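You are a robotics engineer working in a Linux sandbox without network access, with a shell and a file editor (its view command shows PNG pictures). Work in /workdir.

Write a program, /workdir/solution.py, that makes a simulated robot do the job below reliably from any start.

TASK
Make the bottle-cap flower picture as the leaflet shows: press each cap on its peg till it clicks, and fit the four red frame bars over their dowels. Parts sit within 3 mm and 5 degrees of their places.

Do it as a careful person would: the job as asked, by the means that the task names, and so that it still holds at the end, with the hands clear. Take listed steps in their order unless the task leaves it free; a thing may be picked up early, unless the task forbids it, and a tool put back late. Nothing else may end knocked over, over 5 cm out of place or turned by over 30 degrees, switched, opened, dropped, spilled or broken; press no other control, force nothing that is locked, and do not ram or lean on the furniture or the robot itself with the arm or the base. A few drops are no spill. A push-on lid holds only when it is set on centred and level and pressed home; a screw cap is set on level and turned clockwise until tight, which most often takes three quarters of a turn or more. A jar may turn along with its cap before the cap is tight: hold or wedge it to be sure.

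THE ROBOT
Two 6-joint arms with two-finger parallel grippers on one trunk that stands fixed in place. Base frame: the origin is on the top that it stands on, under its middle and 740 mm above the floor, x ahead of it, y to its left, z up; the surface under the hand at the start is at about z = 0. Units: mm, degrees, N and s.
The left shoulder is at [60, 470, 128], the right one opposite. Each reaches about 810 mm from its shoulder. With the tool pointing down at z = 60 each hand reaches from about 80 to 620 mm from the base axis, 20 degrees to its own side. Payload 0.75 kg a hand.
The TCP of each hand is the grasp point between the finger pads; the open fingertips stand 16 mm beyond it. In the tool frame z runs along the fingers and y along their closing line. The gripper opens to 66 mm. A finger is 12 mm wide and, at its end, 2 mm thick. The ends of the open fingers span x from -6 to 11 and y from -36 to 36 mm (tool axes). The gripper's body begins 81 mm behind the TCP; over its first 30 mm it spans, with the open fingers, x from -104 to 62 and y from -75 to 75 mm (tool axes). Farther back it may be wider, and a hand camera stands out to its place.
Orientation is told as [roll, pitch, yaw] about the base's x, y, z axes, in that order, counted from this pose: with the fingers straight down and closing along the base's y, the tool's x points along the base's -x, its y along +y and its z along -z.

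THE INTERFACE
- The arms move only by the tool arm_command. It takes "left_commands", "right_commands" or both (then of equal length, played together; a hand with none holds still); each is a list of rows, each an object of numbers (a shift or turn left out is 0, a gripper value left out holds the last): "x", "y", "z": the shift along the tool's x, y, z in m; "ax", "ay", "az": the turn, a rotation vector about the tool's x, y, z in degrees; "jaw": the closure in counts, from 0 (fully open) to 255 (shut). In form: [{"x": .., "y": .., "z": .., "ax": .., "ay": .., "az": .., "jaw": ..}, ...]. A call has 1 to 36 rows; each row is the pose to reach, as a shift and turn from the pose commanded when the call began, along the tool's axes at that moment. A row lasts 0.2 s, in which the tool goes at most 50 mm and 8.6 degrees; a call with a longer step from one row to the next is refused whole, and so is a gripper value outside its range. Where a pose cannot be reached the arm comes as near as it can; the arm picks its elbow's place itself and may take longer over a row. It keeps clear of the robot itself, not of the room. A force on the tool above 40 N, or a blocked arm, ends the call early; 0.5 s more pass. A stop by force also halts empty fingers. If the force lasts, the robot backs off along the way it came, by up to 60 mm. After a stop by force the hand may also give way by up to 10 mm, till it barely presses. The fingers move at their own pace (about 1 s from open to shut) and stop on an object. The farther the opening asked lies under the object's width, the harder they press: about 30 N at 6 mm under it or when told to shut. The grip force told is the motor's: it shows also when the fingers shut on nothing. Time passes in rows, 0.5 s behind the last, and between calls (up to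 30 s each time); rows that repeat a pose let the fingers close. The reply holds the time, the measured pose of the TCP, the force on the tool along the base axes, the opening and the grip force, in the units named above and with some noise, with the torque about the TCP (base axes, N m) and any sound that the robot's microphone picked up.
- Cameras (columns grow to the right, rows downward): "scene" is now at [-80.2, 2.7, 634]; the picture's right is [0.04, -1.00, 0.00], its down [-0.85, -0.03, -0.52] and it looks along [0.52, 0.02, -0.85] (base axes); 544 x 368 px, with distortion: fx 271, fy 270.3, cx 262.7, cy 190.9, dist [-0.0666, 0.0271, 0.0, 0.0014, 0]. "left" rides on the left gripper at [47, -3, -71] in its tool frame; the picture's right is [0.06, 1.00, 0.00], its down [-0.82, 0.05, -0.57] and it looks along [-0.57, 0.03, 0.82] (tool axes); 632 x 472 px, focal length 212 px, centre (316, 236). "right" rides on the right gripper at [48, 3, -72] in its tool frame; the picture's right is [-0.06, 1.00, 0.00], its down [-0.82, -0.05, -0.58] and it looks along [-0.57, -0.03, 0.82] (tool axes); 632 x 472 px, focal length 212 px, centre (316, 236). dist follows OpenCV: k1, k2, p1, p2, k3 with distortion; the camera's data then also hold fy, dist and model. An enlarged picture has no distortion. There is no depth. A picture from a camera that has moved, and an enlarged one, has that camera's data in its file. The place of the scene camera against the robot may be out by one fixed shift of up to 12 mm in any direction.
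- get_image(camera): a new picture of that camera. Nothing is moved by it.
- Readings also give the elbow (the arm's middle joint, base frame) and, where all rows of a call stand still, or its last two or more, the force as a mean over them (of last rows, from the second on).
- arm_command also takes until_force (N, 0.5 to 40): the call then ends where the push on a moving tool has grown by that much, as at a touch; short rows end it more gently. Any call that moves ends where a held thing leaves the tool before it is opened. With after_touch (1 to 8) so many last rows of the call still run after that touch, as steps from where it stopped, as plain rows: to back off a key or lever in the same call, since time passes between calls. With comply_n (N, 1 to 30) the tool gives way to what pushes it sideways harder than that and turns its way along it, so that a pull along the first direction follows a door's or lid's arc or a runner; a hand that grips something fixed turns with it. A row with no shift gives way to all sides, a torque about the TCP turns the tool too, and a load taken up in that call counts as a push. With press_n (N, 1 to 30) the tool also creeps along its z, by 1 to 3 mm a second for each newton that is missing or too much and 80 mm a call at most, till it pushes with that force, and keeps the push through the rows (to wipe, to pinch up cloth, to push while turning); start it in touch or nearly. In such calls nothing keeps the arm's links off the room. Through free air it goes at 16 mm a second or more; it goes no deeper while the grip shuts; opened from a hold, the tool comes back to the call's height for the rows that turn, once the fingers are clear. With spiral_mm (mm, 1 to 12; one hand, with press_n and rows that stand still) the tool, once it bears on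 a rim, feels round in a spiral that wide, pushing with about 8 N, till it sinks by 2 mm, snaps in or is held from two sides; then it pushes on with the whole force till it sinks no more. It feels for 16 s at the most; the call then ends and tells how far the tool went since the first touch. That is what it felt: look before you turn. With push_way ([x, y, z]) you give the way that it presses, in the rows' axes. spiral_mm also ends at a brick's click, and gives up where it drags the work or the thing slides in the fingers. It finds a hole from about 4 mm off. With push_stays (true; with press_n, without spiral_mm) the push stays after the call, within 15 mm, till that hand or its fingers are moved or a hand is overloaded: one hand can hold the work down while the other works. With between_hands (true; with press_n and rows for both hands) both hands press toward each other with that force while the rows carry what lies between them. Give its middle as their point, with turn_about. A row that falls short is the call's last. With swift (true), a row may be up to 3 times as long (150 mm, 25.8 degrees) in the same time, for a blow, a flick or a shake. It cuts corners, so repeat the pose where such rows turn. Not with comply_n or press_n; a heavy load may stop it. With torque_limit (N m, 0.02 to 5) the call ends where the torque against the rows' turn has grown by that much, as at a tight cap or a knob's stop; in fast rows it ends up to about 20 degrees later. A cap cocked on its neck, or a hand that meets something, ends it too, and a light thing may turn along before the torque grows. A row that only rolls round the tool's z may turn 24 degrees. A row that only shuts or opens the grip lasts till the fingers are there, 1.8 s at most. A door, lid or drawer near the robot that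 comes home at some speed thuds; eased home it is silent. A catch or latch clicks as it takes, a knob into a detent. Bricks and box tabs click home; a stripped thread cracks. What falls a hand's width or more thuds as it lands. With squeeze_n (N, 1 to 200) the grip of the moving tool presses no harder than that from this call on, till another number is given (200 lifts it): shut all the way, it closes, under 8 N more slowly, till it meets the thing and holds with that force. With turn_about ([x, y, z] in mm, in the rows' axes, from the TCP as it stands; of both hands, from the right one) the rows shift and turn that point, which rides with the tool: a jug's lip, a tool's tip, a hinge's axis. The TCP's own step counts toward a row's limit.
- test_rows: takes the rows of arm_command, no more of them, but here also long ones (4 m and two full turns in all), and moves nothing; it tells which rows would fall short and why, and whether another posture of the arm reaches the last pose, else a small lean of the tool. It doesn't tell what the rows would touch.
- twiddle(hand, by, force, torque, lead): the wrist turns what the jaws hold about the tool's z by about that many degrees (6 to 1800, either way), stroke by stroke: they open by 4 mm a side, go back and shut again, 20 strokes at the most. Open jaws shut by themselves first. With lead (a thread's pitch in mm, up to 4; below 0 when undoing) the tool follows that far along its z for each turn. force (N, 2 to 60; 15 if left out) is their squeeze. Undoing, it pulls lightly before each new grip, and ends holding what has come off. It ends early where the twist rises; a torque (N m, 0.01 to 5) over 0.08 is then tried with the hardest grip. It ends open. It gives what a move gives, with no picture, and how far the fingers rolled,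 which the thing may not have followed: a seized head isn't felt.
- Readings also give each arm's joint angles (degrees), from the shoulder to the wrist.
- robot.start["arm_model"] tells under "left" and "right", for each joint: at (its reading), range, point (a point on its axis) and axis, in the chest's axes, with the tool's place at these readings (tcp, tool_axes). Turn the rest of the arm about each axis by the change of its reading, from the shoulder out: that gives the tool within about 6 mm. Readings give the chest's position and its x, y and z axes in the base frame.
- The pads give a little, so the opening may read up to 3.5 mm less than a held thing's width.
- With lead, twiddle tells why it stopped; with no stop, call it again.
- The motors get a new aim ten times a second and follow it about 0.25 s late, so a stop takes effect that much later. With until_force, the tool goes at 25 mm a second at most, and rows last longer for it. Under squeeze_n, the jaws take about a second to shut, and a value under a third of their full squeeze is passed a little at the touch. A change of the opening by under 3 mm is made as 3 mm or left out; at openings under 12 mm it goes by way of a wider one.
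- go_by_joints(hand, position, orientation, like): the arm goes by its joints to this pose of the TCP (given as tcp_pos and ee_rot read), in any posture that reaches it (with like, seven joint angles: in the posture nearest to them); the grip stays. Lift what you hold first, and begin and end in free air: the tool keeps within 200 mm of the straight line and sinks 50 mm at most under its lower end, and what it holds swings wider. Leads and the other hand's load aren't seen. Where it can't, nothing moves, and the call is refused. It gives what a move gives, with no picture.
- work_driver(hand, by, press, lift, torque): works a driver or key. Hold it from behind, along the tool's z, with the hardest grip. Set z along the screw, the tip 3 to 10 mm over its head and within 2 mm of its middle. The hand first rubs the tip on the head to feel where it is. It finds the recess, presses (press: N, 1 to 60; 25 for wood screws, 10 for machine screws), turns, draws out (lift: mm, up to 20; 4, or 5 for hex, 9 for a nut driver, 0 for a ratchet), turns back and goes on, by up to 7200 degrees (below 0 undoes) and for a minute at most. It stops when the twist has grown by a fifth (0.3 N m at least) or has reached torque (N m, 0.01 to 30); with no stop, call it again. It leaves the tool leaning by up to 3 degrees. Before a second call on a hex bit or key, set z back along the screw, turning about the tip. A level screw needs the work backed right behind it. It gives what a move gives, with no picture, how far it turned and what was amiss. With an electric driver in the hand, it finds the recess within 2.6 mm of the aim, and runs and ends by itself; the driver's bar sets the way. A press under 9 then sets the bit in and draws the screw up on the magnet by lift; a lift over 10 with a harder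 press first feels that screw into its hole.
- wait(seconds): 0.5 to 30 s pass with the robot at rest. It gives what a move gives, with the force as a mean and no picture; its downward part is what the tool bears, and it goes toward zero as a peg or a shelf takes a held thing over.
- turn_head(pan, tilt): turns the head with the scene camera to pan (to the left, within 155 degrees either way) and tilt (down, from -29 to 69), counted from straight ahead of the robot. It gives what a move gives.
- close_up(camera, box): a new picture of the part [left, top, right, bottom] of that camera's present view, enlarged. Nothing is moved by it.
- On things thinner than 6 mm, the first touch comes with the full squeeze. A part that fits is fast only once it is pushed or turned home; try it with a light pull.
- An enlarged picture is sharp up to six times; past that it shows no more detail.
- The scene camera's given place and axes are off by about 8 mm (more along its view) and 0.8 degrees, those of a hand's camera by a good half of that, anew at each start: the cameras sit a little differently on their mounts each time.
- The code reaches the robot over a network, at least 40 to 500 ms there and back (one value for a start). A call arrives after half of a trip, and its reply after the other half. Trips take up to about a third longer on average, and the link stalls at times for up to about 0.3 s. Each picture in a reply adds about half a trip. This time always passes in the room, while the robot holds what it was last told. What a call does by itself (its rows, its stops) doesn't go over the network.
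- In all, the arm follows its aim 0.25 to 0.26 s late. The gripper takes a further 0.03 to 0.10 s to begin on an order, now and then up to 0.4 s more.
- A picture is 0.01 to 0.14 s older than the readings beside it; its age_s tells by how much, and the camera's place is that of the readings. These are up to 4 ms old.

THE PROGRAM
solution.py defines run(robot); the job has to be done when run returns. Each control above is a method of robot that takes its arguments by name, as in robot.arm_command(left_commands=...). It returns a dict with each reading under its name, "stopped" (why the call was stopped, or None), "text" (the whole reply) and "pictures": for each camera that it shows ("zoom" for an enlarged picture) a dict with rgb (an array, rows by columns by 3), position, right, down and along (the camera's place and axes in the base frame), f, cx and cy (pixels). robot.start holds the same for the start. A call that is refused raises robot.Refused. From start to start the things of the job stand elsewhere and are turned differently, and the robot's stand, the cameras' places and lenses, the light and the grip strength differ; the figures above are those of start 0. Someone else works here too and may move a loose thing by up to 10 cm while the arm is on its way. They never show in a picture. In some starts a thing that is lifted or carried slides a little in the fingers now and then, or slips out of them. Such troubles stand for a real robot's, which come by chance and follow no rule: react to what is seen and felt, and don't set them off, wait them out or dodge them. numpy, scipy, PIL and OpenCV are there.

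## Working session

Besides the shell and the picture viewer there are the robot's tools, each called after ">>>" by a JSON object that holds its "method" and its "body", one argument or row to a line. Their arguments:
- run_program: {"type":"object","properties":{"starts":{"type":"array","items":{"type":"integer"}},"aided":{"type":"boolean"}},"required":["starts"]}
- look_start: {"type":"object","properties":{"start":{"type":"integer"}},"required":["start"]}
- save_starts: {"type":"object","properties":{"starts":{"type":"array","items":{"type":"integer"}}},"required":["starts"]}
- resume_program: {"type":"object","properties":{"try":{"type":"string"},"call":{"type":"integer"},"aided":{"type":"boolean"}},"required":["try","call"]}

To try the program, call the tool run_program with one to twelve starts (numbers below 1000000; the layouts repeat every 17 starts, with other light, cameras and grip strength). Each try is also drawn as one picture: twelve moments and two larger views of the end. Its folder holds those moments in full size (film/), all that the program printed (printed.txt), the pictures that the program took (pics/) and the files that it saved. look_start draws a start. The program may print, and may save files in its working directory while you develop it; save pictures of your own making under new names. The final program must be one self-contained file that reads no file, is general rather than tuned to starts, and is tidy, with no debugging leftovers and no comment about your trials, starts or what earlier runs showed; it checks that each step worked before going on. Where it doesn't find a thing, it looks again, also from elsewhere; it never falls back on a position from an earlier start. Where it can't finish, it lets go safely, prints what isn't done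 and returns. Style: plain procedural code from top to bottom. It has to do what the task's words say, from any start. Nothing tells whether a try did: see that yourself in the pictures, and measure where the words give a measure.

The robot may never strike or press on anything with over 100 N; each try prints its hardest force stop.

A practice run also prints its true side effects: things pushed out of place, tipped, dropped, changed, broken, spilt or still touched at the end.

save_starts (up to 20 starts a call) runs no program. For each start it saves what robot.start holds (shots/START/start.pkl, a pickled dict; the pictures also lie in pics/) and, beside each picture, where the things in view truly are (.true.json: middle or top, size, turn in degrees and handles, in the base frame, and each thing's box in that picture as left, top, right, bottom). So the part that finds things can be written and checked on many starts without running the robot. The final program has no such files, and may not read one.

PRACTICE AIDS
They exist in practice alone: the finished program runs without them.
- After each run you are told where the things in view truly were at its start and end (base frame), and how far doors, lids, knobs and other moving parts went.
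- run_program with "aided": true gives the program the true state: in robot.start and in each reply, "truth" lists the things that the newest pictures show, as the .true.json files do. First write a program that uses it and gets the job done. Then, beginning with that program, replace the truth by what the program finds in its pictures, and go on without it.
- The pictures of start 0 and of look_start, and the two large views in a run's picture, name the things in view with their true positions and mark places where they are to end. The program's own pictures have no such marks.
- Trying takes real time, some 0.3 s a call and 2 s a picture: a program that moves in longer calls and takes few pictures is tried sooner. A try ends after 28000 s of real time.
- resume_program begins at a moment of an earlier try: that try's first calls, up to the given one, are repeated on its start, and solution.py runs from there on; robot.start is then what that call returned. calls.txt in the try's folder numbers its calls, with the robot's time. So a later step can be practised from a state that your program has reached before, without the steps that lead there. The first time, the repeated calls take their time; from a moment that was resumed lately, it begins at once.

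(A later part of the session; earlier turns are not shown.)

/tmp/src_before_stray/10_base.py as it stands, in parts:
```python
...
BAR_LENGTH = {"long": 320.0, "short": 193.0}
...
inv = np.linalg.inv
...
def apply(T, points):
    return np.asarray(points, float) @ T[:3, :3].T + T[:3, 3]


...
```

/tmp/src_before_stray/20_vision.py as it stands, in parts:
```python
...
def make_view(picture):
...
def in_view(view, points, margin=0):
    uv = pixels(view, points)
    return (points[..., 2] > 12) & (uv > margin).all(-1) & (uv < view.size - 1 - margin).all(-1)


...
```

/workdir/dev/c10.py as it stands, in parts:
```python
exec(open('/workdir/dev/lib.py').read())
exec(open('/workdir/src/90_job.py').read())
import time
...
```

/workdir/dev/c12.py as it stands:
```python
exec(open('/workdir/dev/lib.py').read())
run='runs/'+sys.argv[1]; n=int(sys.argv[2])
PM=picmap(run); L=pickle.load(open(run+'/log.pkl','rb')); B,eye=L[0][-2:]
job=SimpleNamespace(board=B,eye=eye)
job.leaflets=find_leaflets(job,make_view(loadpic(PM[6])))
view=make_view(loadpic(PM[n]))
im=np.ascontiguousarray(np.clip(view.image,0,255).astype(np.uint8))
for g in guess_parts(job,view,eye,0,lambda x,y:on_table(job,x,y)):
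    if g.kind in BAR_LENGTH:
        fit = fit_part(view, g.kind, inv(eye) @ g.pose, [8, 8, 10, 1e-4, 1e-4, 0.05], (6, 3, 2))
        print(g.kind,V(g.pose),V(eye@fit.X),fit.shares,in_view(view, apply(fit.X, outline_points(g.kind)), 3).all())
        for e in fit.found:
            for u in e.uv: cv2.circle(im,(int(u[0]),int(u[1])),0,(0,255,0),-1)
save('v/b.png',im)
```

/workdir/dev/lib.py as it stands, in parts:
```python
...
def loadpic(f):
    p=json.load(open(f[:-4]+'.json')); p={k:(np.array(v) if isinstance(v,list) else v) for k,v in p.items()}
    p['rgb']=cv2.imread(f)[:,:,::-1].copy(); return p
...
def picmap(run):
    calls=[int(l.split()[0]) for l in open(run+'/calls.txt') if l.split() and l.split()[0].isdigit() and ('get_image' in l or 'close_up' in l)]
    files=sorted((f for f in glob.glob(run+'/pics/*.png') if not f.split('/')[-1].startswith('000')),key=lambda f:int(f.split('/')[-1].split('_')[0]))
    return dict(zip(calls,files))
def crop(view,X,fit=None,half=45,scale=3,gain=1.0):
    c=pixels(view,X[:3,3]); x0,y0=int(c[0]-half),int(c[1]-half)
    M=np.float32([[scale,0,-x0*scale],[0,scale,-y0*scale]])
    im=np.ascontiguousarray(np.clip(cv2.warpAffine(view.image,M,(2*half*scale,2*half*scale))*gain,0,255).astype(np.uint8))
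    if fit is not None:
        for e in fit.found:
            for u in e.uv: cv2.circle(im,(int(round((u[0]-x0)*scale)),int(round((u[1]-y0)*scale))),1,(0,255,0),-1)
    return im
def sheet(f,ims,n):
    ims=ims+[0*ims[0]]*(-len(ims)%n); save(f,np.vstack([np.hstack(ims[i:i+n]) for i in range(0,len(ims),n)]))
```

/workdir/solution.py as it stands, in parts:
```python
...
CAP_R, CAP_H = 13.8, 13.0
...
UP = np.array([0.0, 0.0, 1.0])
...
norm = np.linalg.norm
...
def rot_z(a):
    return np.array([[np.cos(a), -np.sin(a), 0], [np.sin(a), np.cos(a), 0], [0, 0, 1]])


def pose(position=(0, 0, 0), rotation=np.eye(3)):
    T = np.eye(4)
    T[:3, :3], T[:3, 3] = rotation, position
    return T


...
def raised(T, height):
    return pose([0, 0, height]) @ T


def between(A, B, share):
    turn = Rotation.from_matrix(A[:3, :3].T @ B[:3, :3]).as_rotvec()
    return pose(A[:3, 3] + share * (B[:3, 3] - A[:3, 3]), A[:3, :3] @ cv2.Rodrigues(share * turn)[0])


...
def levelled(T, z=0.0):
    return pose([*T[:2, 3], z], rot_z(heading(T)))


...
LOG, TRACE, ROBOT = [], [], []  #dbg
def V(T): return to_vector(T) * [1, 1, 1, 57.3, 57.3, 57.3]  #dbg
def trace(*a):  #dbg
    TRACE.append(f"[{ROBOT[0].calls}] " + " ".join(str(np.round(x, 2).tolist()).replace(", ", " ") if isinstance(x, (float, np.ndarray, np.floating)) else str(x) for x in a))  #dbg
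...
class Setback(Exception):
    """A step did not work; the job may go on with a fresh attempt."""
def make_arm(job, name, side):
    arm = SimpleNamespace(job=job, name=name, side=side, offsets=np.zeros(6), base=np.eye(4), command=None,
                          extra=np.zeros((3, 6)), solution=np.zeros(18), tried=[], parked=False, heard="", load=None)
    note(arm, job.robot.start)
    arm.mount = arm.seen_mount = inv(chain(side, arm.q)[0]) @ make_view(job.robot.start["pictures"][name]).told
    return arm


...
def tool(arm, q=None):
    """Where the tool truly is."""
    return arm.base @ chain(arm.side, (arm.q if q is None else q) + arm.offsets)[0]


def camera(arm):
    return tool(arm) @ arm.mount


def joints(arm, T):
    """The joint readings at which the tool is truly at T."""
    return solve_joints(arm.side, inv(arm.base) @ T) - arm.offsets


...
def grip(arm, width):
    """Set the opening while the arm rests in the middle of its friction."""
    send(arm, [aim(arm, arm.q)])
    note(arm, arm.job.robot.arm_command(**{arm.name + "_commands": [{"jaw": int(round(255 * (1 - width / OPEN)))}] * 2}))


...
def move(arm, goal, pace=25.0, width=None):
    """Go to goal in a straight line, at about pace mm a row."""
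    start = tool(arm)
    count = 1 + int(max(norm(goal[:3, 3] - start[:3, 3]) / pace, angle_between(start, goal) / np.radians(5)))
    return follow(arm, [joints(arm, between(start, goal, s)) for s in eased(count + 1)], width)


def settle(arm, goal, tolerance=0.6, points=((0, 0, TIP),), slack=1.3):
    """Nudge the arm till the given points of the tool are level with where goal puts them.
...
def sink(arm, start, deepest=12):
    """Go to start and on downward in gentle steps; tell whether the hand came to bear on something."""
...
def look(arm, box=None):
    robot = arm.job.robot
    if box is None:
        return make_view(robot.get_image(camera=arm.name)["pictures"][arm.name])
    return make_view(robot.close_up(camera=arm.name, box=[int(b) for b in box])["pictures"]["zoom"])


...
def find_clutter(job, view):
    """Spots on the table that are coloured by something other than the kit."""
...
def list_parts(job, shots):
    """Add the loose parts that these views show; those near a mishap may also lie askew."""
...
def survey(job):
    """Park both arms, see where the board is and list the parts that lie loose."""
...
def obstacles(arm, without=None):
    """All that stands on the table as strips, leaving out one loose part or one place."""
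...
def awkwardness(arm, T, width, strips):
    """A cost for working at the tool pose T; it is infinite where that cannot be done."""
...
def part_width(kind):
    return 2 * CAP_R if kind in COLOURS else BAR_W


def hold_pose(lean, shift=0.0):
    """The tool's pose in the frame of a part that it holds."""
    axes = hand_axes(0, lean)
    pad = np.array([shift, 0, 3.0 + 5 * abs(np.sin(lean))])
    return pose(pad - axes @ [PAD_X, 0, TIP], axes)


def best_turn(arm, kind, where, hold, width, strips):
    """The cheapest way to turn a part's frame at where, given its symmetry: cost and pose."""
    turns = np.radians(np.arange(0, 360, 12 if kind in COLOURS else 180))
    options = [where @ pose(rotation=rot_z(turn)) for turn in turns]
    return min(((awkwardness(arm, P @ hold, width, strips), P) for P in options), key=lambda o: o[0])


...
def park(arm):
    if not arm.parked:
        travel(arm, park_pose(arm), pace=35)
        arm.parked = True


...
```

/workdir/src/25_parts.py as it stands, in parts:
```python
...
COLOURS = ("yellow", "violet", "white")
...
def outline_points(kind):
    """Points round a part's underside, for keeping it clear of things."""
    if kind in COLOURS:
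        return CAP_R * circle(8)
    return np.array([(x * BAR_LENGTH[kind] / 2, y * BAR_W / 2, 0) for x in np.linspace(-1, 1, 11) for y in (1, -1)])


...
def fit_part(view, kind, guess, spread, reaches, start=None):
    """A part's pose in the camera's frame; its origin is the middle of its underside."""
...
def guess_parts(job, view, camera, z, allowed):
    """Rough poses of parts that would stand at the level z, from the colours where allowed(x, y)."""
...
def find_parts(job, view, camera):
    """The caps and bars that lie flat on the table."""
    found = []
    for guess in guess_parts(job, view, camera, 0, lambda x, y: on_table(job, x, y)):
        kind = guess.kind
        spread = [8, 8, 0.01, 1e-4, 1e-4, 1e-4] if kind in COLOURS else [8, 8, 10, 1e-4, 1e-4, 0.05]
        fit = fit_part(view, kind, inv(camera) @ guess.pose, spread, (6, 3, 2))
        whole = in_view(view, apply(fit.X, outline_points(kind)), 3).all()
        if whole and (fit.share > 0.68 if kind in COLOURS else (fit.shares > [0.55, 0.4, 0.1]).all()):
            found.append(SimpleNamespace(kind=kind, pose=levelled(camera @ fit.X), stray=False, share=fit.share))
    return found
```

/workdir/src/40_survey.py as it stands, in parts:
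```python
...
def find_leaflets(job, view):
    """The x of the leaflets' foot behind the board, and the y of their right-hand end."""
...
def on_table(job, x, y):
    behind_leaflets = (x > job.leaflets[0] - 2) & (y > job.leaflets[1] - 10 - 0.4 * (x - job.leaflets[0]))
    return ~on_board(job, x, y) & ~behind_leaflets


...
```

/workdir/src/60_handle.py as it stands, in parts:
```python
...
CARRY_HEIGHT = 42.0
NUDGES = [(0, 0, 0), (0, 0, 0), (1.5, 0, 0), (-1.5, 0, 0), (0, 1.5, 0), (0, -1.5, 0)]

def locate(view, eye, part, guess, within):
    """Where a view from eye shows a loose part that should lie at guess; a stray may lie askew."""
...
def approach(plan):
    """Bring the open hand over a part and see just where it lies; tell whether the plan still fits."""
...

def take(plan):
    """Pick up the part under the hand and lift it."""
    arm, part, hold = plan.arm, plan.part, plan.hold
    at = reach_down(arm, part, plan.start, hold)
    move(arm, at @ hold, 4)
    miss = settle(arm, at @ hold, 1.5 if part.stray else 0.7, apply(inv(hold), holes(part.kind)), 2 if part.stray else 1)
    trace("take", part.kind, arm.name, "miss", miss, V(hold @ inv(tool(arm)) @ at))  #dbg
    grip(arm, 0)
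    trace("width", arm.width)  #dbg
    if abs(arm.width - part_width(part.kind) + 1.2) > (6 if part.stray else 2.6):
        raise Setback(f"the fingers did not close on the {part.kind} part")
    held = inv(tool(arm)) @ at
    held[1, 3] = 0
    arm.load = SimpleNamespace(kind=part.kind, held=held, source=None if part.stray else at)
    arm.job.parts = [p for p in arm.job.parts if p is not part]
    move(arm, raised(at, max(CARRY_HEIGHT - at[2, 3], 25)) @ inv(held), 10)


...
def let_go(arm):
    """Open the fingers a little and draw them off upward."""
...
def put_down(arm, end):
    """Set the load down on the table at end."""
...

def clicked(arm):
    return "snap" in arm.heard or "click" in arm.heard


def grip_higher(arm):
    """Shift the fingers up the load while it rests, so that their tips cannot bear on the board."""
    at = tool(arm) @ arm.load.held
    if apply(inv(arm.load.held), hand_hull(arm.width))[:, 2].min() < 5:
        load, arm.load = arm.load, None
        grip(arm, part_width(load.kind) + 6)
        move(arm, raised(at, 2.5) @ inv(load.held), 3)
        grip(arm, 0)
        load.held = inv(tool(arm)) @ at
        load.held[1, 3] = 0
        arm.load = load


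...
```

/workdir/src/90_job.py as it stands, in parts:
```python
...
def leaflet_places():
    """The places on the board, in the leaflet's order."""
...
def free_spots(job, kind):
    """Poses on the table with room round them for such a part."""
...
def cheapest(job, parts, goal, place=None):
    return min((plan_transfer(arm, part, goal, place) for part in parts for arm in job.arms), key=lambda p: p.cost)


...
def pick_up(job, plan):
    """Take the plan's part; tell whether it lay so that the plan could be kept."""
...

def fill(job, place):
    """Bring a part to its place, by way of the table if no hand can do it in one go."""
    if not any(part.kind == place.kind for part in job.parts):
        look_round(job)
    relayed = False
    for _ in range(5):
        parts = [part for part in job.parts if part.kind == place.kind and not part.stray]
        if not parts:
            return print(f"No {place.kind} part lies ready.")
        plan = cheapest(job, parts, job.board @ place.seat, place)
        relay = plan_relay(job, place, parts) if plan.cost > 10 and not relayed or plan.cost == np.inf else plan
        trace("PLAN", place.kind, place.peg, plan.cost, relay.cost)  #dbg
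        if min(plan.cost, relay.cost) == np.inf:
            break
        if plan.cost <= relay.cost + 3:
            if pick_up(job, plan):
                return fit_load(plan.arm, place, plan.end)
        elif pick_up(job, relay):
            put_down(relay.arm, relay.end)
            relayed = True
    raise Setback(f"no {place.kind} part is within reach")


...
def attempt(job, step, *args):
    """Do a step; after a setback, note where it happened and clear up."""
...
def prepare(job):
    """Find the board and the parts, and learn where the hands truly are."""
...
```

```bash
cd /workdir && python3 dev/c12.py 021_start22 6;  python3 dev/c12.py 021_start22 7; grep -m2 parts runs/021_start22/trace.txt; cat > /tmp/t.py <<'E'
exec(open('/workdir/dev/lib.py').read())
import collections
S=collections.defaultdict(list)
for run in sorted(glob.glob('runs/01[234]_*')+glob.glob('runs/02[12]_*')):
    PM=picmap(run); L=pickle.load(open(run+'/log.pkl','rb')); B,eye=L[0][-2:]
    job=SimpleNamespace(board=B,eye=eye); job.leaflets=find_leaflets(job,make_view(loadpic(PM[6])))
    best={}
    for n in (6,7,8):
        view=make_view(loadpic(PM[n]))
        for g in guess_parts(job,view,eye,0,lambda x,y:on_table(job,x,y)):
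            if g.kind in BAR_LENGTH:
                fit = fit_part(view, g.kind, inv(eye) @ g.pose, [8, 8, 10, 1e-4, 1e-4, 0.05], (6, 3, 2))
                if in_view(view, apply(fit.X, outline_points(g.kind)), 3).all() and (fit.shares<[0.8,0.7,0.3]).any(): print(run[5:],n,g.kind,(eye@fit.X)[:3,3].round(),fit.shares)
E
python3 /tmp/t.py
```

```text
long [291.051 179.551   0.      0.      0.      6.521] [289.706 179.398  -2.423  -0.     -0.      6.447] [0.517 1.    1.   ] True
long [ 327.006 -220.419    0.       0.       0.      -0.545] [ 326.262 -220.847   -2.748    0.      -0.      -0.555] [0.808 1.    0.979] True
short [300.209 260.694   0.      0.      0.    -16.797] [299.718 261.84   -2.947  -0.      0.    -17.034] [1. 1. 1.] False
short [ 390.827 -316.382    0.       0.       0.      87.811] [ 391.08  -312.466   -1.075    0.      -0.      87.291] [0.758 1.    0.   ] True
short [ 388.798 -369.297    0.       0.       0.      87.811] [ 389.331 -368.582   -2.301    0.      -0.      87.246] [1. 1. 1.] False
long [290.84  179.398   0.      0.      0.      6.518] [289.627 179.268  -2.481  -0.     -0.      6.46 ] [0.508 1.    1.   ] True
short [300.188 260.623   0.      0.      0.    -16.83 ] [299.569 261.672  -2.888  -0.      0.    -17.06 ] [1. 1. 1.] True
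[8] parts [2, 6, 6, 2, 2] [] missing [0, 0, 0, 0, 0]
[56] parts [2, 6, 6, 2, 2] [] missing [0, 0, 0, 0, 0]
012_start9 6 long [310. 256.   6.] [0.983 0.042 0.   ]
012_start9 7 long [306. 256.   6.] [0.967 0.083 0.   ]
013_start1 7 long [349. 174.  -3.] [0.75 1.   1.  ]
013_start1 8 long [350. 174.  -4.] [0.65  1.    0.833]
013_start2 6 long [ 270. -159.   -2.] [0.7 1.  1. ]
013_start2 8 long [ 270. -159.   -2.] [0.542 1.    1.   ]
013_start3 6 long [ 375. -167.   -2.] [0.608 1.    1.   ]
013_start3 8 long [ 375. -168.   -2.] [0.525 1.    0.854]
013_start3 8 short [ 487. -288.   -5.] [0.658 1.    0.562]
013_start7 6 long [149. 200.  -3.] [0.967 0.625 1.   ]
014_start10 6 long [352. 193.  -3.] [0.625 1.    1.   ]
014_start10 7 long [352. 193.  -3.] [0.567 1.    1.   ]
014_start10 8 short [ 222. -300.   -3.] [0.633 1.    1.   ]
014_start10 8 long [ 389. -207.   -3.] [0.717 1.    0.875]
014_start11 6 long [313. 137.  -3.] [0.658 1.    0.958]
014_start11 7 long [313. 137.  -3.] [0.633 1.    1.   ]
014_start12 6 long [377. 209.   1.] [0.975 0.042 0.   ]
014_start12 7 long [375. 205.  11.] [0.908 0.    0.   ]
014_start13 8 long [ 292. -161.   -2.] [0.708 1.    1.   ]
014_start14 8 long [ 365. -201.   -3.] [0.792 1.    0.771]
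014_start15 6 long [ 331. -153.   -3.] [0.792 1.    1.   ]
014_start15 8 long [ 331. -153.   -2.] [0.583 1.    0.979]
014_start16 7 long [383. 187.  -3.] [0.633 1.    1.   ]
014_start4 6 long [404. 202.  -2.] [0.783 1.    1.   ]
014_start4 7 long [404. 202.  -2.] [0.625 1.    0.917]
014_start4 8 long [ 384. -221.  -12.] [0.917 0.917 0.125]
014_start5 6 long [290. 197.  -2.] [0.642 1.    1.   ]
014_start5 7 long [290. 197.  -3.] [0.542 1.    1.   ]
014_start5 8 long [ 333. -202.   -2.] [0.608 1.    1.   ]
014_start6 6 long [379. 184.  -3.] [0.742 1.    1.   ]
014_start6 7 long [379. 183.  -3.] [0.583 1.    1.   ]
014_start6 8 long [379. 183.  -3.] [0.508 1.    0.896]
014_start8 8 long [ 333. -212.   -3.] [0.75  1.    0.896]
021_start22 6 long [290. 179.  -2.] [0.517 1.    1.   ]
021_start22 6 short [ 391. -312.   -1.] [0.758 1.    0.   ]
021_start22 7 long [290. 179.  -2.] [0.508 1.    1.   ]
021_start22 8 long [ 326. -221.   -2.] [0.558 1.    0.833]
021_start23 6 long [348. 181.  -3.] [0.567 1.    1.   ]
021_start23 7 long [348. 181.  -3.] [0.525 1.    1.   ]
022_start17 7 long [384. 188.  -3.] [0.725 0.708 0.979]
022_start18 7 long [353. 179.  -3.] [0.725 1.    1.   ]
022_start19 6 long [ 248. -170.   -3.] [0.692 1.    1.   ]
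022_start19 8 long [ 254. -172.  -10.] [0.525 0.958 0.646]
022_start20 6 long [ 398. -170.   -3.] [0.775 1.    1.   ]
022_start20 8 long [ 398. -170.   -2.] [0.55 1.   0.75]
022_start20 8 short [ 510. -290.   -4.] [0.5   1.    0.396]
022_start25 8 long [ 352. -210.   -3.] [0.6 1.  1. ]
022_start26 6 long [322. 238.  -0.] [0.967 0.042 0.   ]
022_start26 7 long [318. 237.   2.] [0.967 0.042 0.   ]
022_start28 7 long [298. 133.  -2.] [0.783 1.    1.   ]
022_start29 6 long [357. 197.   8.] [0.983 0.042 0.   ]
022_start29 7 long [361. 195.  16.] [0.975 0.    0.   ]
022_start33 7 long [396. 186.  -2.] [0.75  1.    0.896]
```

View /workdir/v/b.png

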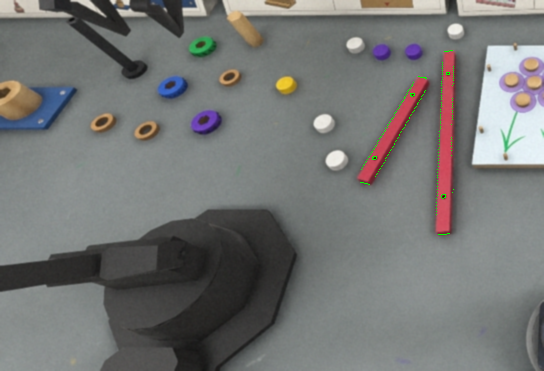

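```bash
cd /workdir && python3 - <<'E'
def sub(f, a, b):
    s = open(f).read()
    assert s.count(a) == 1, (f, s.count(a), a[:60])
    open(f, 'w').write(s.replace(a, b))
sub('src/25_parts.py',"[0.55, 0.4, 0.1]","[0.42, 0.4, 0.1]")
sub('src/60_handle.py','def clicked(arm):','''def roll_upright(arm, at):
    """Roll the held cap on to its side at a spot, take it anew from the other side and roll it on."""
    first, last = (at @ hold for hold in ROLL_HOLDS)
    for lift in (CAP_R - CAP_H / 2, 0):
        move(arm, raised(first, 30), 10)
        move(arm, raised(last, 30), 10)
        move(arm, raised(last, lift + 8), 6)
        settle(arm, raised(last, lift + 8), 1.5, slack=2)
        sink(arm, raised(last, lift + 5), 14)
        if lift:
            side = tool(arm) @ inv(ROLL_HOLDS[1])
            regrip = pose(side[:3, 3] + 0.5 * UP, at[:3, :3]) @ ROLL_HOLDS[0]
            load, arm.load = arm.load, None
            grip(arm, 2 * CAP_R + 14)
            move(arm, raised(between(tool(arm), regrip, 0.5), 6), 10)
            move(arm, regrip, 10)
            settle(arm, regrip, 1.2, slack=1.5)
            trace("regrip", V(side), V(inv(regrip) @ tool(arm)))  #dbg
            close_on(arm, load.kind, 2.6)
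            arm.load = load
    let_go(arm)


def clicked(arm):''')
sub('src/60_handle.py','''    grip(arm, 0)
    trace("width", arm.width)  #dbg
    if abs(arm.width - part_width(part.kind) + 1.2) > (6 if part.stray else 2.6):
        raise Setback(f"the fingers did not close on the {part.kind} part")
''','''    close_on(arm, part.kind, 6 if part.stray else 2.6)
''')
sub('src/60_handle.py','def take(plan):','''def close_on(arm, kind, tolerance):
    grip(arm, 0)
    trace("width", arm.width)  #dbg
    if abs(arm.width - part_width(kind) + 1.2) > tolerance:
        raise Setback(f"the fingers did not close on the {kind} part")


def take(plan):''')
sub('src/60_handle.py','''        move(arm, raised(at, 2.5) @ inv(load.held), 3)
        grip(arm, 0)
''','''        move(arm, raised(at, 2.5) @ inv(load.held), 3)
        close_on(arm, load.kind, 2.6)
''')
sub('src/60_handle.py','NUDGES =','ROLL_HOLDS = [hold_pose(np.radians(lean)) for lean in (-41, 46)]\nNUDGES =')
sub('src/90_job.py','def fill(job, place):','''def plan_roll(job, part):
    """The arm and the pose of a free spot at which a cap is best turned over."""
    best = SimpleNamespace(cost=np.inf)
    spots = free_spots(job, part.kind)
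    for arm in job.arms:
        strips = obstacles(arm, part)
        for spot in [levelled(part.pose)] + spots[::max(len(spots) // 40, 1)]:
            for turn in np.radians(np.arange(0, 360, 30)):
                at = pose(spot[:3, 3], rot_z(turn))
                cost = norm(at[:2, 3] - part.pose[:2, 3]) / 200
                for hold in ROLL_HOLDS:
                    cost += awkwardness(arm, at @ hold, 2 * CAP_R + 14, strips) if cost < best.cost else np.inf
                if cost < best.cost:
                    best = SimpleNamespace(cost=cost, arm=arm, part=part, hold=ROLL_HOLDS[0], start=at, end=at)
    return best


def turn_over(job, part):
    """Bring a cap that lies open side up to a roomy spot and roll it upright there."""
    job.spot = part.pose[:2, 3]
    for _ in range(4):
        roll = plan_roll(job, part)
        trace("ROLL", part.kind, roll.cost)  #dbg
        if roll.cost == np.inf:
            break
        if norm(roll.start[:2, 3] - part.pose[:2, 3]) > 1:
            plan = cheapest(job, [part], roll.start)
            if plan.cost < np.inf and pick_up(job, plan):
                put_down(plan.arm, plan.end)
                part = job.parts[-1]
        elif pick_up(job, roll):
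            roll_upright(roll.arm, levelled(roll.start))
            return survey(job)
    raise Setback(f"the {part.kind} cap could not be turned over")


def fill(job, place):''')
E
cat > dev/m_flip.py <<'E'
def work(robot):
    job = SimpleNamespace(robot=robot, places=leaflet_places(), capped=[], leaflets=None, mishaps=[], doubts=[])
    job.arms = [make_arm(job, "left", 1), make_arm(job, "right", -1)]
    prepare(job)
    for kind in COLOURS:
        part = min((p for p in job.parts if p.kind == kind), key=lambda p: abs(abs(p.pose[1, 3]) - 300) + abs(p.pose[0, 3] - 300))
        for again in range(2):
            attempt(job, turn_over, part)
            m = [t for t in TRACE if " plan " in t][-1]
            xy = np.array([float(v) for v in m.split("[")[2].split()[:2]])
            part = min((p for p in job.parts if p.kind == kind), key=lambda p: norm(p.pose[:2, 3] - xy))
            print(kind, again, (part.pose[:2, 3] - xy).round(), end="; ")
            if norm(part.pose[:2, 3] - xy) > 40: break
            for lean in (0, 20, 40, -24) if again == 0 else (0,):
                hold = hold_pose(np.radians(lean))
                cost, at, arm = min(((*best_turn(a, kind, part.pose, hold, 40, obstacles(a, part)), a) for a in job.arms), key=lambda o: o[0])
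                if cost == np.inf: continue
                trace("LOOK", kind, again, lean)
                plan = SimpleNamespace(arm=arm, part=part, hold=hold, start=at)
                def peek(job):
                    approach(plan)
                    move(arm, raised(plan.start, 16) @ hold, 12); locate(look(arm), camera(arm), part, plan.start, 8); move(arm, raised(plan.start, 50) @ hold, 12)
                attempt(job, peek)
            for arm in job.arms: park(arm)
            part = min((p for p in job.parts if p.kind == kind), key=lambda p: norm(p.pose[:2, 3] - xy))
E
cat > dev/build_dev.sh <<'E'
#!/bin/bash
cd /workdir; cat src/[0-9]*.py $1 > solution.py; python3 -m py_compile solution.py
E
chmod +x dev/build_dev.sh; cat > /tmp/t.py <<'E'
exec(open('/workdir/dev/lib.py').read())
exec(open('/workdir/src/90_job.py').read())
class R0: calls=0
ROBOT.append(R0)
import time
for run in ('022_start17','022_start24','022_start29'):
    run='runs/'+run
    PM=picmap(run); L=pickle.load(open(run+'/log.pkl','rb')); B,eye=L[0][-2:]
    views=[make_view(loadpic(PM[n])) for n in (6,7,8)]
    job=SimpleNamespace(board=B,eye=eye,parts=[],mishaps=[],places=leaflet_places()); job.leaflets=find_leaflets(job,views[0])
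    job.clutter=np.vstack([find_clutter(job,v) for v in views]); list_parts(job,[(v,eye) for v in views])
    job.arms=[SimpleNamespace(job=job,name=n,side=s,offsets=np.zeros(6),base=np.eye(4),width=40,load=None,tried=[]) for n,s in (('left',1),('right',-1))]
    for p in [p for p in job.parts if p.kind in COLOURS][:5]:
        t=time.process_time(); r=plan_roll(job,p); print(p.pose[:2,3].round(),round(r.cost,1),(r.arm.name,V(r.start).round(),np.degrees([joints(r.arm,r.start@h) for h in ROLL_HOLDS]).round().astype(int).tolist()) if r.cost<np.inf else '',round(time.process_time()-t,1))
E
python3 /tmp/t.py
```

```text
[511. 282.] 4.3 ('left', array([315., 390.,   0.,   0.,   0.,  30.]), [[1, 23, 113, 20, 81, 21], [52, 1, 152, -73, 48, 143]]) 0.7
[228. 261.] 3.8 ('left', array([ 150.,  240.,    0.,   -0.,   -0., -120.]), [[87, 19, 119, -21, 79, -22], [30, 0, 154, 67, 51, -145]]) 0.7
[291. 241.] 3.3 ('left', array([291., 241.,   0.,  -0.,  -0., -90.]), [[58, 31, 98, -20, 88, -24], [18, 7, 143, 78, 44, -137]]) 0.7
[350. 301.] 3.4 ('left', array([350., 301.,   0.,  -0.,  -0., -90.]), [[47, 29, 101, -27, 83, -31], [3, 12, 134, 64, 53, -136]]) 0.6
[ 482. -229.] 4.3 ('right', array([ 450., -390.,    0.,    0.,    0.,   60.]), [[24, 41, 78, -23, 95, -31], [-10, 16, 128, 73, 45, -128]]) 0.8
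[  61. -284.] 4.5 ('right', array([ 105., -270.,    0.,    0.,    0.,  150.]), [[106, 10, 135, -29, 70, -25], [35, 3, 149, 48, 62, -151]]) 0.6
[224. 320.] 4.0 ('left', array([330., 315.,   0.,  -0.,  -0., -90.]), [[48, 26, 107, -26, 81, -30], [0, 10, 138, 63, 54, -139]]) 0.4
[293. 256.] 3.8 ('left', array([330., 315.,   0.,  -0.,  -0., -90.]), [[48, 26, 107, -26, 81, -30], [0, 10, 138, 63, 54, -139]]) 0.5
[ 406. -160.] 4.6 ('right', array([ 300., -345.,    0.,    0.,    0.,  -30.]), [[8, 21, 116, 25, 79, 26], [62, 5, 147, -64, 53, 143]]) 0.5
[ 458. -377.] 3.9 ('right', array([ 458., -377.,    0.,    0.,    0.,  -30.]), [[2, 45, 71, 21, 100, 29], [33, 16, 128, -77, 41, 127]]) 0.5
[ 408. -333.] 3.8 ('right', array([ 408., -333.,    0.,    0.,    0.,   90.]), [[39, 32, 96, -31, 82, -38], [-3, 20, 121, 57, 59, -132]]) 0.7
[468. 300.] 4.9 ('left', array([300., 255.,   0.,  -0.,  -0., -90.]), [[56, 30, 100, -21, 86, -25], [14, 7, 143, 74, 46, -138]]) 0.5
[465. 362.] 5.0 ('left', array([300., 255.,   0.,  -0.,  -0., -90.]), [[56, 30, 100, -21, 86, -25], [14, 7, 143, 74, 46, -138]]) 0.5
[491. 122.] 5.2 ('left', array([300., 255.,   0.,  -0.,  -0., -90.]), [[56, 30, 100, -21, 86, -25], [14, 7, 143, 74, 46, -138]]) 0.5
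[ 530. -298.] 4.7 ('right', array([ 465., -375.,    0.,    0.,    0.,  -30.]), [[2, 46, 69, 21, 101, 30], [32, 16, 127, -77, 41, 126]]) 0.6
```

```bash
cd /workdir && sed -i 's|cost = norm(at\[:2, 3\] - part.pose\[:2, 3\]) / 200|cost = (norm(at[:2, 3] - part.pose[:2, 3]) / 50) ** 0.3|' src/90_job.py && dev/build_dev.sh dev/m_flip.py
```

```text
(no output)
```

>>> {"method": "run_program", "body": {
  "starts": [17,4,12]
}}

```text
start 17: the program ran to its end; ended at 570 s after 356 calls; force stops 0; side effects: none; picture: runs/023_start17/film.png
truly, at the start (base frame, mm): long frame bar middle [376.0, 196.0, 7.0], turned -1.0 degrees; long frame bar middle [320.0, -280.0, 7.0], turned -1.0 degrees; short frame bar middle [417.0, 378.0, 7.0], turned 97.0 degrees; short frame bar middle [400.0, -327.0, 7.0], turned -3.0 degrees; yellow bottle cap middle [407.0, -430.0, 7.0], turned -97.0 degrees; yellow bottle cap middle [506.0, 290.0, 7.0], turned -109.0 degrees; violet bottle cap middle [318.0, -427.0, 7.0], turned -2.0 degrees; violet bottle cap middle [222.0, 270.0, 7.0], turned 40.0 degrees; violet bottle cap middle [285.0, 250.0, 7.0], turned -93.0 degrees; violet bottle cap middle [340.0, -499.0, 7.0], turned -58.0 degrees; violet bottle cap middle [117.0, -327.0, 7.0], turned 17.0 degrees; white bottle cap middle [475.0, -222.0, 7.0], turned -1.0 degrees; white bottle cap middle [625.0, -354.0, 7.0], turned 30.0 degrees; white bottle cap middle [344.0, 310.0, 7.0], turned -132.0 degrees; white bottle cap middle [474.0, 479.0, 7.0], turned -78.0 degrees; white bottle cap middle [506.0, 77.0, 7.0], turned 180.0 degrees
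truly, at the end (base frame, mm): long frame bar middle [376.0, 196.0, 7.0], turned -1.0 degrees; long frame bar middle [320.0, -280.0, 7.0], turned -1.0 degrees; short frame bar middle [417.0, 378.0, 7.0], turned 97.0 degrees; short frame bar middle [400.0, -327.0, 7.0], turned -3.0 degrees; yellow bottle cap middle [407.0, -430.0, 7.0], turned -97.0 degrees; yellow bottle cap middle [133.0, 117.0, 7.0], turned -167.0 degrees; violet bottle cap middle [318.0, -427.0, 7.0], turned -2.0 degrees; violet bottle cap middle [222.0, 270.0, 7.0], turned 40.0 degrees; violet bottle cap middle [155.0, -76.0, 7.0], turned 141.0 degrees; violet bottle cap middle [340.0, -499.0, 7.0], turned -58.0 degrees; violet bottle cap middle [117.0, -327.0, 7.0], turned 17.0 degrees; white bottle cap middle [475.0, -222.0, 7.0], turned -1.0 degrees; white bottle cap middle [625.0, -354.0, 7.0], turned 30.0 degrees; white bottle cap middle [346.0, 308.0, 7.0], turned 121.0 degrees; white bottle cap middle [474.0, 479.0, 7.0], turned -78.0 degrees; white bottle cap middle [506.0, 77.0, 7.0], turned 180.0 degrees
yellow 0 [7. 3.]; 126 Setback: the yellow part is not where it lay
156 Setback: the yellow part is not where it lay
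yellow 1 [-0. -0.]; violet 0 [ 3. -4.]; 221 Setback: the violet part is not where it lay
231 Setback: the violet part is not where it lay
286 Setback: the violet part is not where it lay
violet 1 [-3.  5.]; 298 Setback: the violet part is not where it lay
white 0 [-72. 174.]; cpu 22

start 4: the program ran to its end; ended at 564 s after 347 calls; force stops 0; side effects: none; picture: runs/023_start4/film.png
truly, at the start (base frame, mm): long frame bar middle [389.0, 203.0, 7.0], turned -1.0 degrees; long frame bar middle [366.0, -216.0, 7.0], turned 6.0 degrees; short frame bar middle [356.0, 249.0, 7.0], turned 1.0 degrees; short frame bar middle [231.0, -313.0, 7.0], turned 175.0 degrees; yellow bottle cap middle [199.0, -370.0, 7.0], turned 119.0 degrees; yellow bottle cap middle [337.0, 435.0, 7.0], turned 58.0 degrees; violet bottle cap middle [514.0, -380.0, 7.0], turned 44.0 degrees; violet bottle cap middle [455.0, 308.0, 7.0], turned 94.0 degrees; violet bottle cap middle [425.0, 463.0, 7.0], turned 93.0 degrees; violet bottle cap middle [370.0, -468.0, 7.0], turned 167.0 degrees; violet bottle cap middle [448.0, -450.0, 7.0], turned 6.0 degrees; white bottle cap middle [455.0, -298.0, 7.0], turned 8.0 degrees; white bottle cap middle [445.0, -514.0, 7.0], turned -117.0 degrees; white bottle cap middle [228.0, 305.0, 7.0], turned -63.0 degrees; white bottle cap middle [406.0, 380.0, 7.0], turned 132.0 degrees; white bottle cap middle [509.0, 286.0, 7.0], turned -1.0 degrees
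truly, at the end (base frame, mm): long frame bar middle [389.0, 203.0, 7.0], turned -1.0 degrees; long frame bar middle [366.0, -216.0, 7.0], turned 6.0 degrees; short frame bar middle [356.0, 249.0, 7.0], turned 1.0 degrees; short frame bar middle [231.0, -313.0, 7.0], turned 175.0 degrees; yellow bottle cap middle [464.0, -373.0, 7.0], turned 14.0 degrees; yellow bottle cap middle [337.0, 435.0, 7.0], turned 58.0 degrees; violet bottle cap middle [514.0, -380.0, 7.0], turned 44.0 degrees; violet bottle cap middle [357.0, 298.0, 7.0], turned 143.0 degrees; violet bottle cap middle [425.0, 463.0, 7.0], turned 93.0 degrees; violet bottle cap middle [370.0, -468.0, 7.0], turned 167.0 degrees; violet bottle cap middle [448.0, -450.0, 7.0], turned 6.0 degrees; white bottle cap middle [455.0, -298.0, 7.0], turned 8.0 degrees; white bottle cap middle [445.0, -514.0, 7.0], turned -117.0 degrees; white bottle cap middle [229.0, 304.0, 7.0], turned -46.0 degrees; white bottle cap middle [406.0, 380.0, 7.0], turned 132.0 degrees; white bottle cap middle [509.0, 286.0, 7.0], turned -1.0 degrees
yellow 0 [ 5. -2.]; 122 Setback: the yellow part is not where it lay
151 Setback: the yellow part is not where it lay
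yellow 1 [ 0. -0.]; violet 0 [ 2. -1.]; violet 1 [-4. -4.]; white 0 [179.  73.]; cpu 18

start 12: the program ran to its end; ended at 665 s after 393 calls; force stops 0; side effects: none; picture: runs/023_start12/film.png
truly, at the start (base frame, mm): long frame bar middle [389.0, 203.0, 7.0], turned -1.0 degrees; long frame bar middle [358.0, -241.0, 7.0], turned 1.0 degrees; short frame bar middle [320.0, 298.0, 7.0], turned 3.0 degrees; short frame bar middle [386.0, -283.0, 7.0], turned 3.0 degrees; yellow bottle cap middle [653.0, -324.0, 7.0], turned -102.0 degrees; yellow bottle cap middle [361.0, 378.0, 7.0], turned 29.0 degrees; violet bottle cap middle [176.0, -330.0, 7.0], turned 84.0 degrees; violet bottle cap middle [306.0, 348.0, 7.0], turned 21.0 degrees; violet bottle cap middle [319.0, 453.0, 7.0], turned 71.0 degrees; violet bottle cap middle [167.0, -122.0, 7.0], turned 65.0 degrees; violet bottle cap middle [442.0, -408.0, 7.0], turned 75.0 degrees; white bottle cap middle [546.0, -296.0, 7.0], turned -10.0 degrees; white bottle cap middle [562.0, -404.0, 7.0], turned 51.0 degrees; white bottle cap middle [477.0, 366.0, 7.0], turned -118.0 degrees; white bottle cap middle [254.0, 453.0, 7.0], turned 44.0 degrees; white bottle cap middle [504.0, 126.0, 7.0], turned 162.0 degrees
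truly, at the end (base frame, mm): long frame bar middle [389.0, 203.0, 7.0], turned -1.0 degrees; long frame bar middle [358.0, -241.0, 7.0], turned 1.0 degrees; short frame bar middle [320.0, 298.0, 7.0], turned 3.0 degrees; short frame bar middle [386.0, -283.0, 7.0], turned 3.0 degrees; yellow bottle cap middle [653.0, -324.0, 7.0], turned -102.0 degrees; yellow bottle cap middle [136.0, 219.0, 7.0], turned -8.0 degrees; violet bottle cap middle [176.0, -330.0, 7.0], turned 84.0 degrees; violet bottle cap middle [149.0, 81.0, 7.0], turned 166.0 degrees; violet bottle cap middle [319.0, 453.0, 7.0], turned 71.0 degrees; violet bottle cap middle [167.0, -122.0, 7.0], turned 65.0 degrees; violet bottle cap middle [442.0, -408.0, 7.0], turned 75.0 degrees; white bottle cap middle [546.0, -296.0, 7.0], turned -10.0 degrees; white bottle cap middle [562.0, -404.0, 7.0], turned 51.0 degrees; white bottle cap middle [477.0, 366.0, 7.0], turned -118.0 degrees; white bottle cap middle [254.0, 453.0, 7.0], turned 44.0 degrees; white bottle cap middle [504.0, 126.0, 7.0], turned 162.0 degrees
yellow 0 [-1.  1.]; yellow 1 [1. 1.]; 218 Setback: the fingers could not get down round the violet part
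violet 0 [-0. -0.]; violet 1 [-6. -2.]; white 0 [-14.  85.]; cpu 19
```

```bash
cd /workdir && cat > dev/c18.py <<'E'
exec(open('/workdir/dev/lib.py').read())
import re
ims=[]
for run in sorted(glob.glob('runs/'+sys.argv[1])):
    PM=picmap(run); L=pickle.load(open(run+'/log.pkl','rb')); done=set()
    for l in L:
        if l[0]=='locate' and l[2] in COLOURS and l[1] in PM and l[1] not in done:
            done.add(l[1]); v=make_view(loadpic(PM[l[1]])); X=inv(l[3])@l[5]
            if X[2,3]>135: continue
            fit=fit_part(v,l[2],X,[4,4,0.1,1e-4,1e-4,1e-4],(4,2,2))
            im=crop(v,X@pose([0,0,6]),None,40,1.5.__int__()+1,1.2); cv2.putText(im,f'{run[-2:]}:{l[1]} {fit.share:.2f}',(2,12),0,0.42,(255,0,0),1); ims.append(cv2.resize(im,(130,130)))
print(len(ims)); sheet('v/a.png',ims[:96],12)
E
python3 dev/c18.py '023*'; grep -hE "locate \w+ \[0\.[0-6]|regrip|table False|SETB" runs/023_start17/trace.txt runs/023_start12/trace.txt | cut -c1-150
```

```text
67
[101] regrip [135.86 106.93 8.39 -0.49 -0.51 -29.83] [-0.82 -0.72 0.46 -0.34 -0.36 0.25]
[121] locate yellow [0.61] [4.59 -4.46 -0.0 0.0 -0.0 -0.0]
[123] locate yellow [0.58] [-1.09 0.11 -0.01 0.0 -0.0 0.0]
[126] locate yellow [0.44] [3.31 -0.56 0.0 0.0 0.0 -0.0]
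[126] SETBACK the yellow part is not where it lay
[148] locate yellow [0.56] [6.29 -4.36 -0.0 0.0 0.0 -0.0]
[153] locate yellow [0.56] [0.53 0.53 -0.0 -0.0 -0.0 -0.0]
[156] locate yellow [0.5] [0.39 0.06 0.0 -0.0 0.0 -0.0]
[156] SETBACK the yellow part is not where it lay
[203] regrip [290.08 240.68 7.09 -0.11 -0.18 -90.22] [-0.18 0.58 -0.47 -0.02 -0.11 -0.27]
[221] locate violet [0.54] [-1.7 -0.97 -0.01 0.0 -0.0 -0.0]
[221] SETBACK the violet part is not where it lay
[231] locate violet [0.47] [4.9 -0.38 -0.0 0.0 0.0 -0.0]
[231] SETBACK the violet part is not where it lay
[286] locate violet [0.46] [0.95 0.44 -0.01 0.0 0.0 -0.0]
[286] SETBACK the violet part is not where it lay
[296] locate violet [0.57] [-0.09 0.58 -0.0 -0.0 -0.0 0.0]
[298] locate violet [0.54] [0.45 -0.06 -0.01 0.0 -0.0 0.0]
[298] SETBACK the violet part is not where it lay
[338] regrip [349.07 300.84 7.18 -0.12 -0.23 -90.29] [-0.44 -0.06 -0.21 -0.16 0.12 0.05]
[78] regrip [361.01 384.16 7.59 -0.35 -0.26 -90.27] [-0.08 -0.45 0.35 0.1 0.1 0.16]
[118] locate yellow [0.67] [1.8 0.37 -0.01 0.0 -0.0 -0.0]
[121] locate yellow [0.68] [-1.16 -1.09 -0.0 0.0 0.0 -0.0]
[123] locate yellow [0.67] [-0.13 0.06 -0.0 0.0 0.0 -0.0]
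[168] regrip [134.96 227.91 6.4 -0.55 0.03 -120.02] [-1.02 -0.5 0.51 -0.07 -0.19 0.17]
[218] SETBACK the fingers could not get down round the violet part
[299] regrip [148.05 88.2 5.48 -0.2 -0.28 -30.52] [0.33 -0.52 0.2 -0.02 0.08 0.06]
[377] regrip [270.08 374.56 7.91 -0.09 -0.35 30.18] [-0.25 0.34 0.83 -0.0 -0.05 0.0]
```

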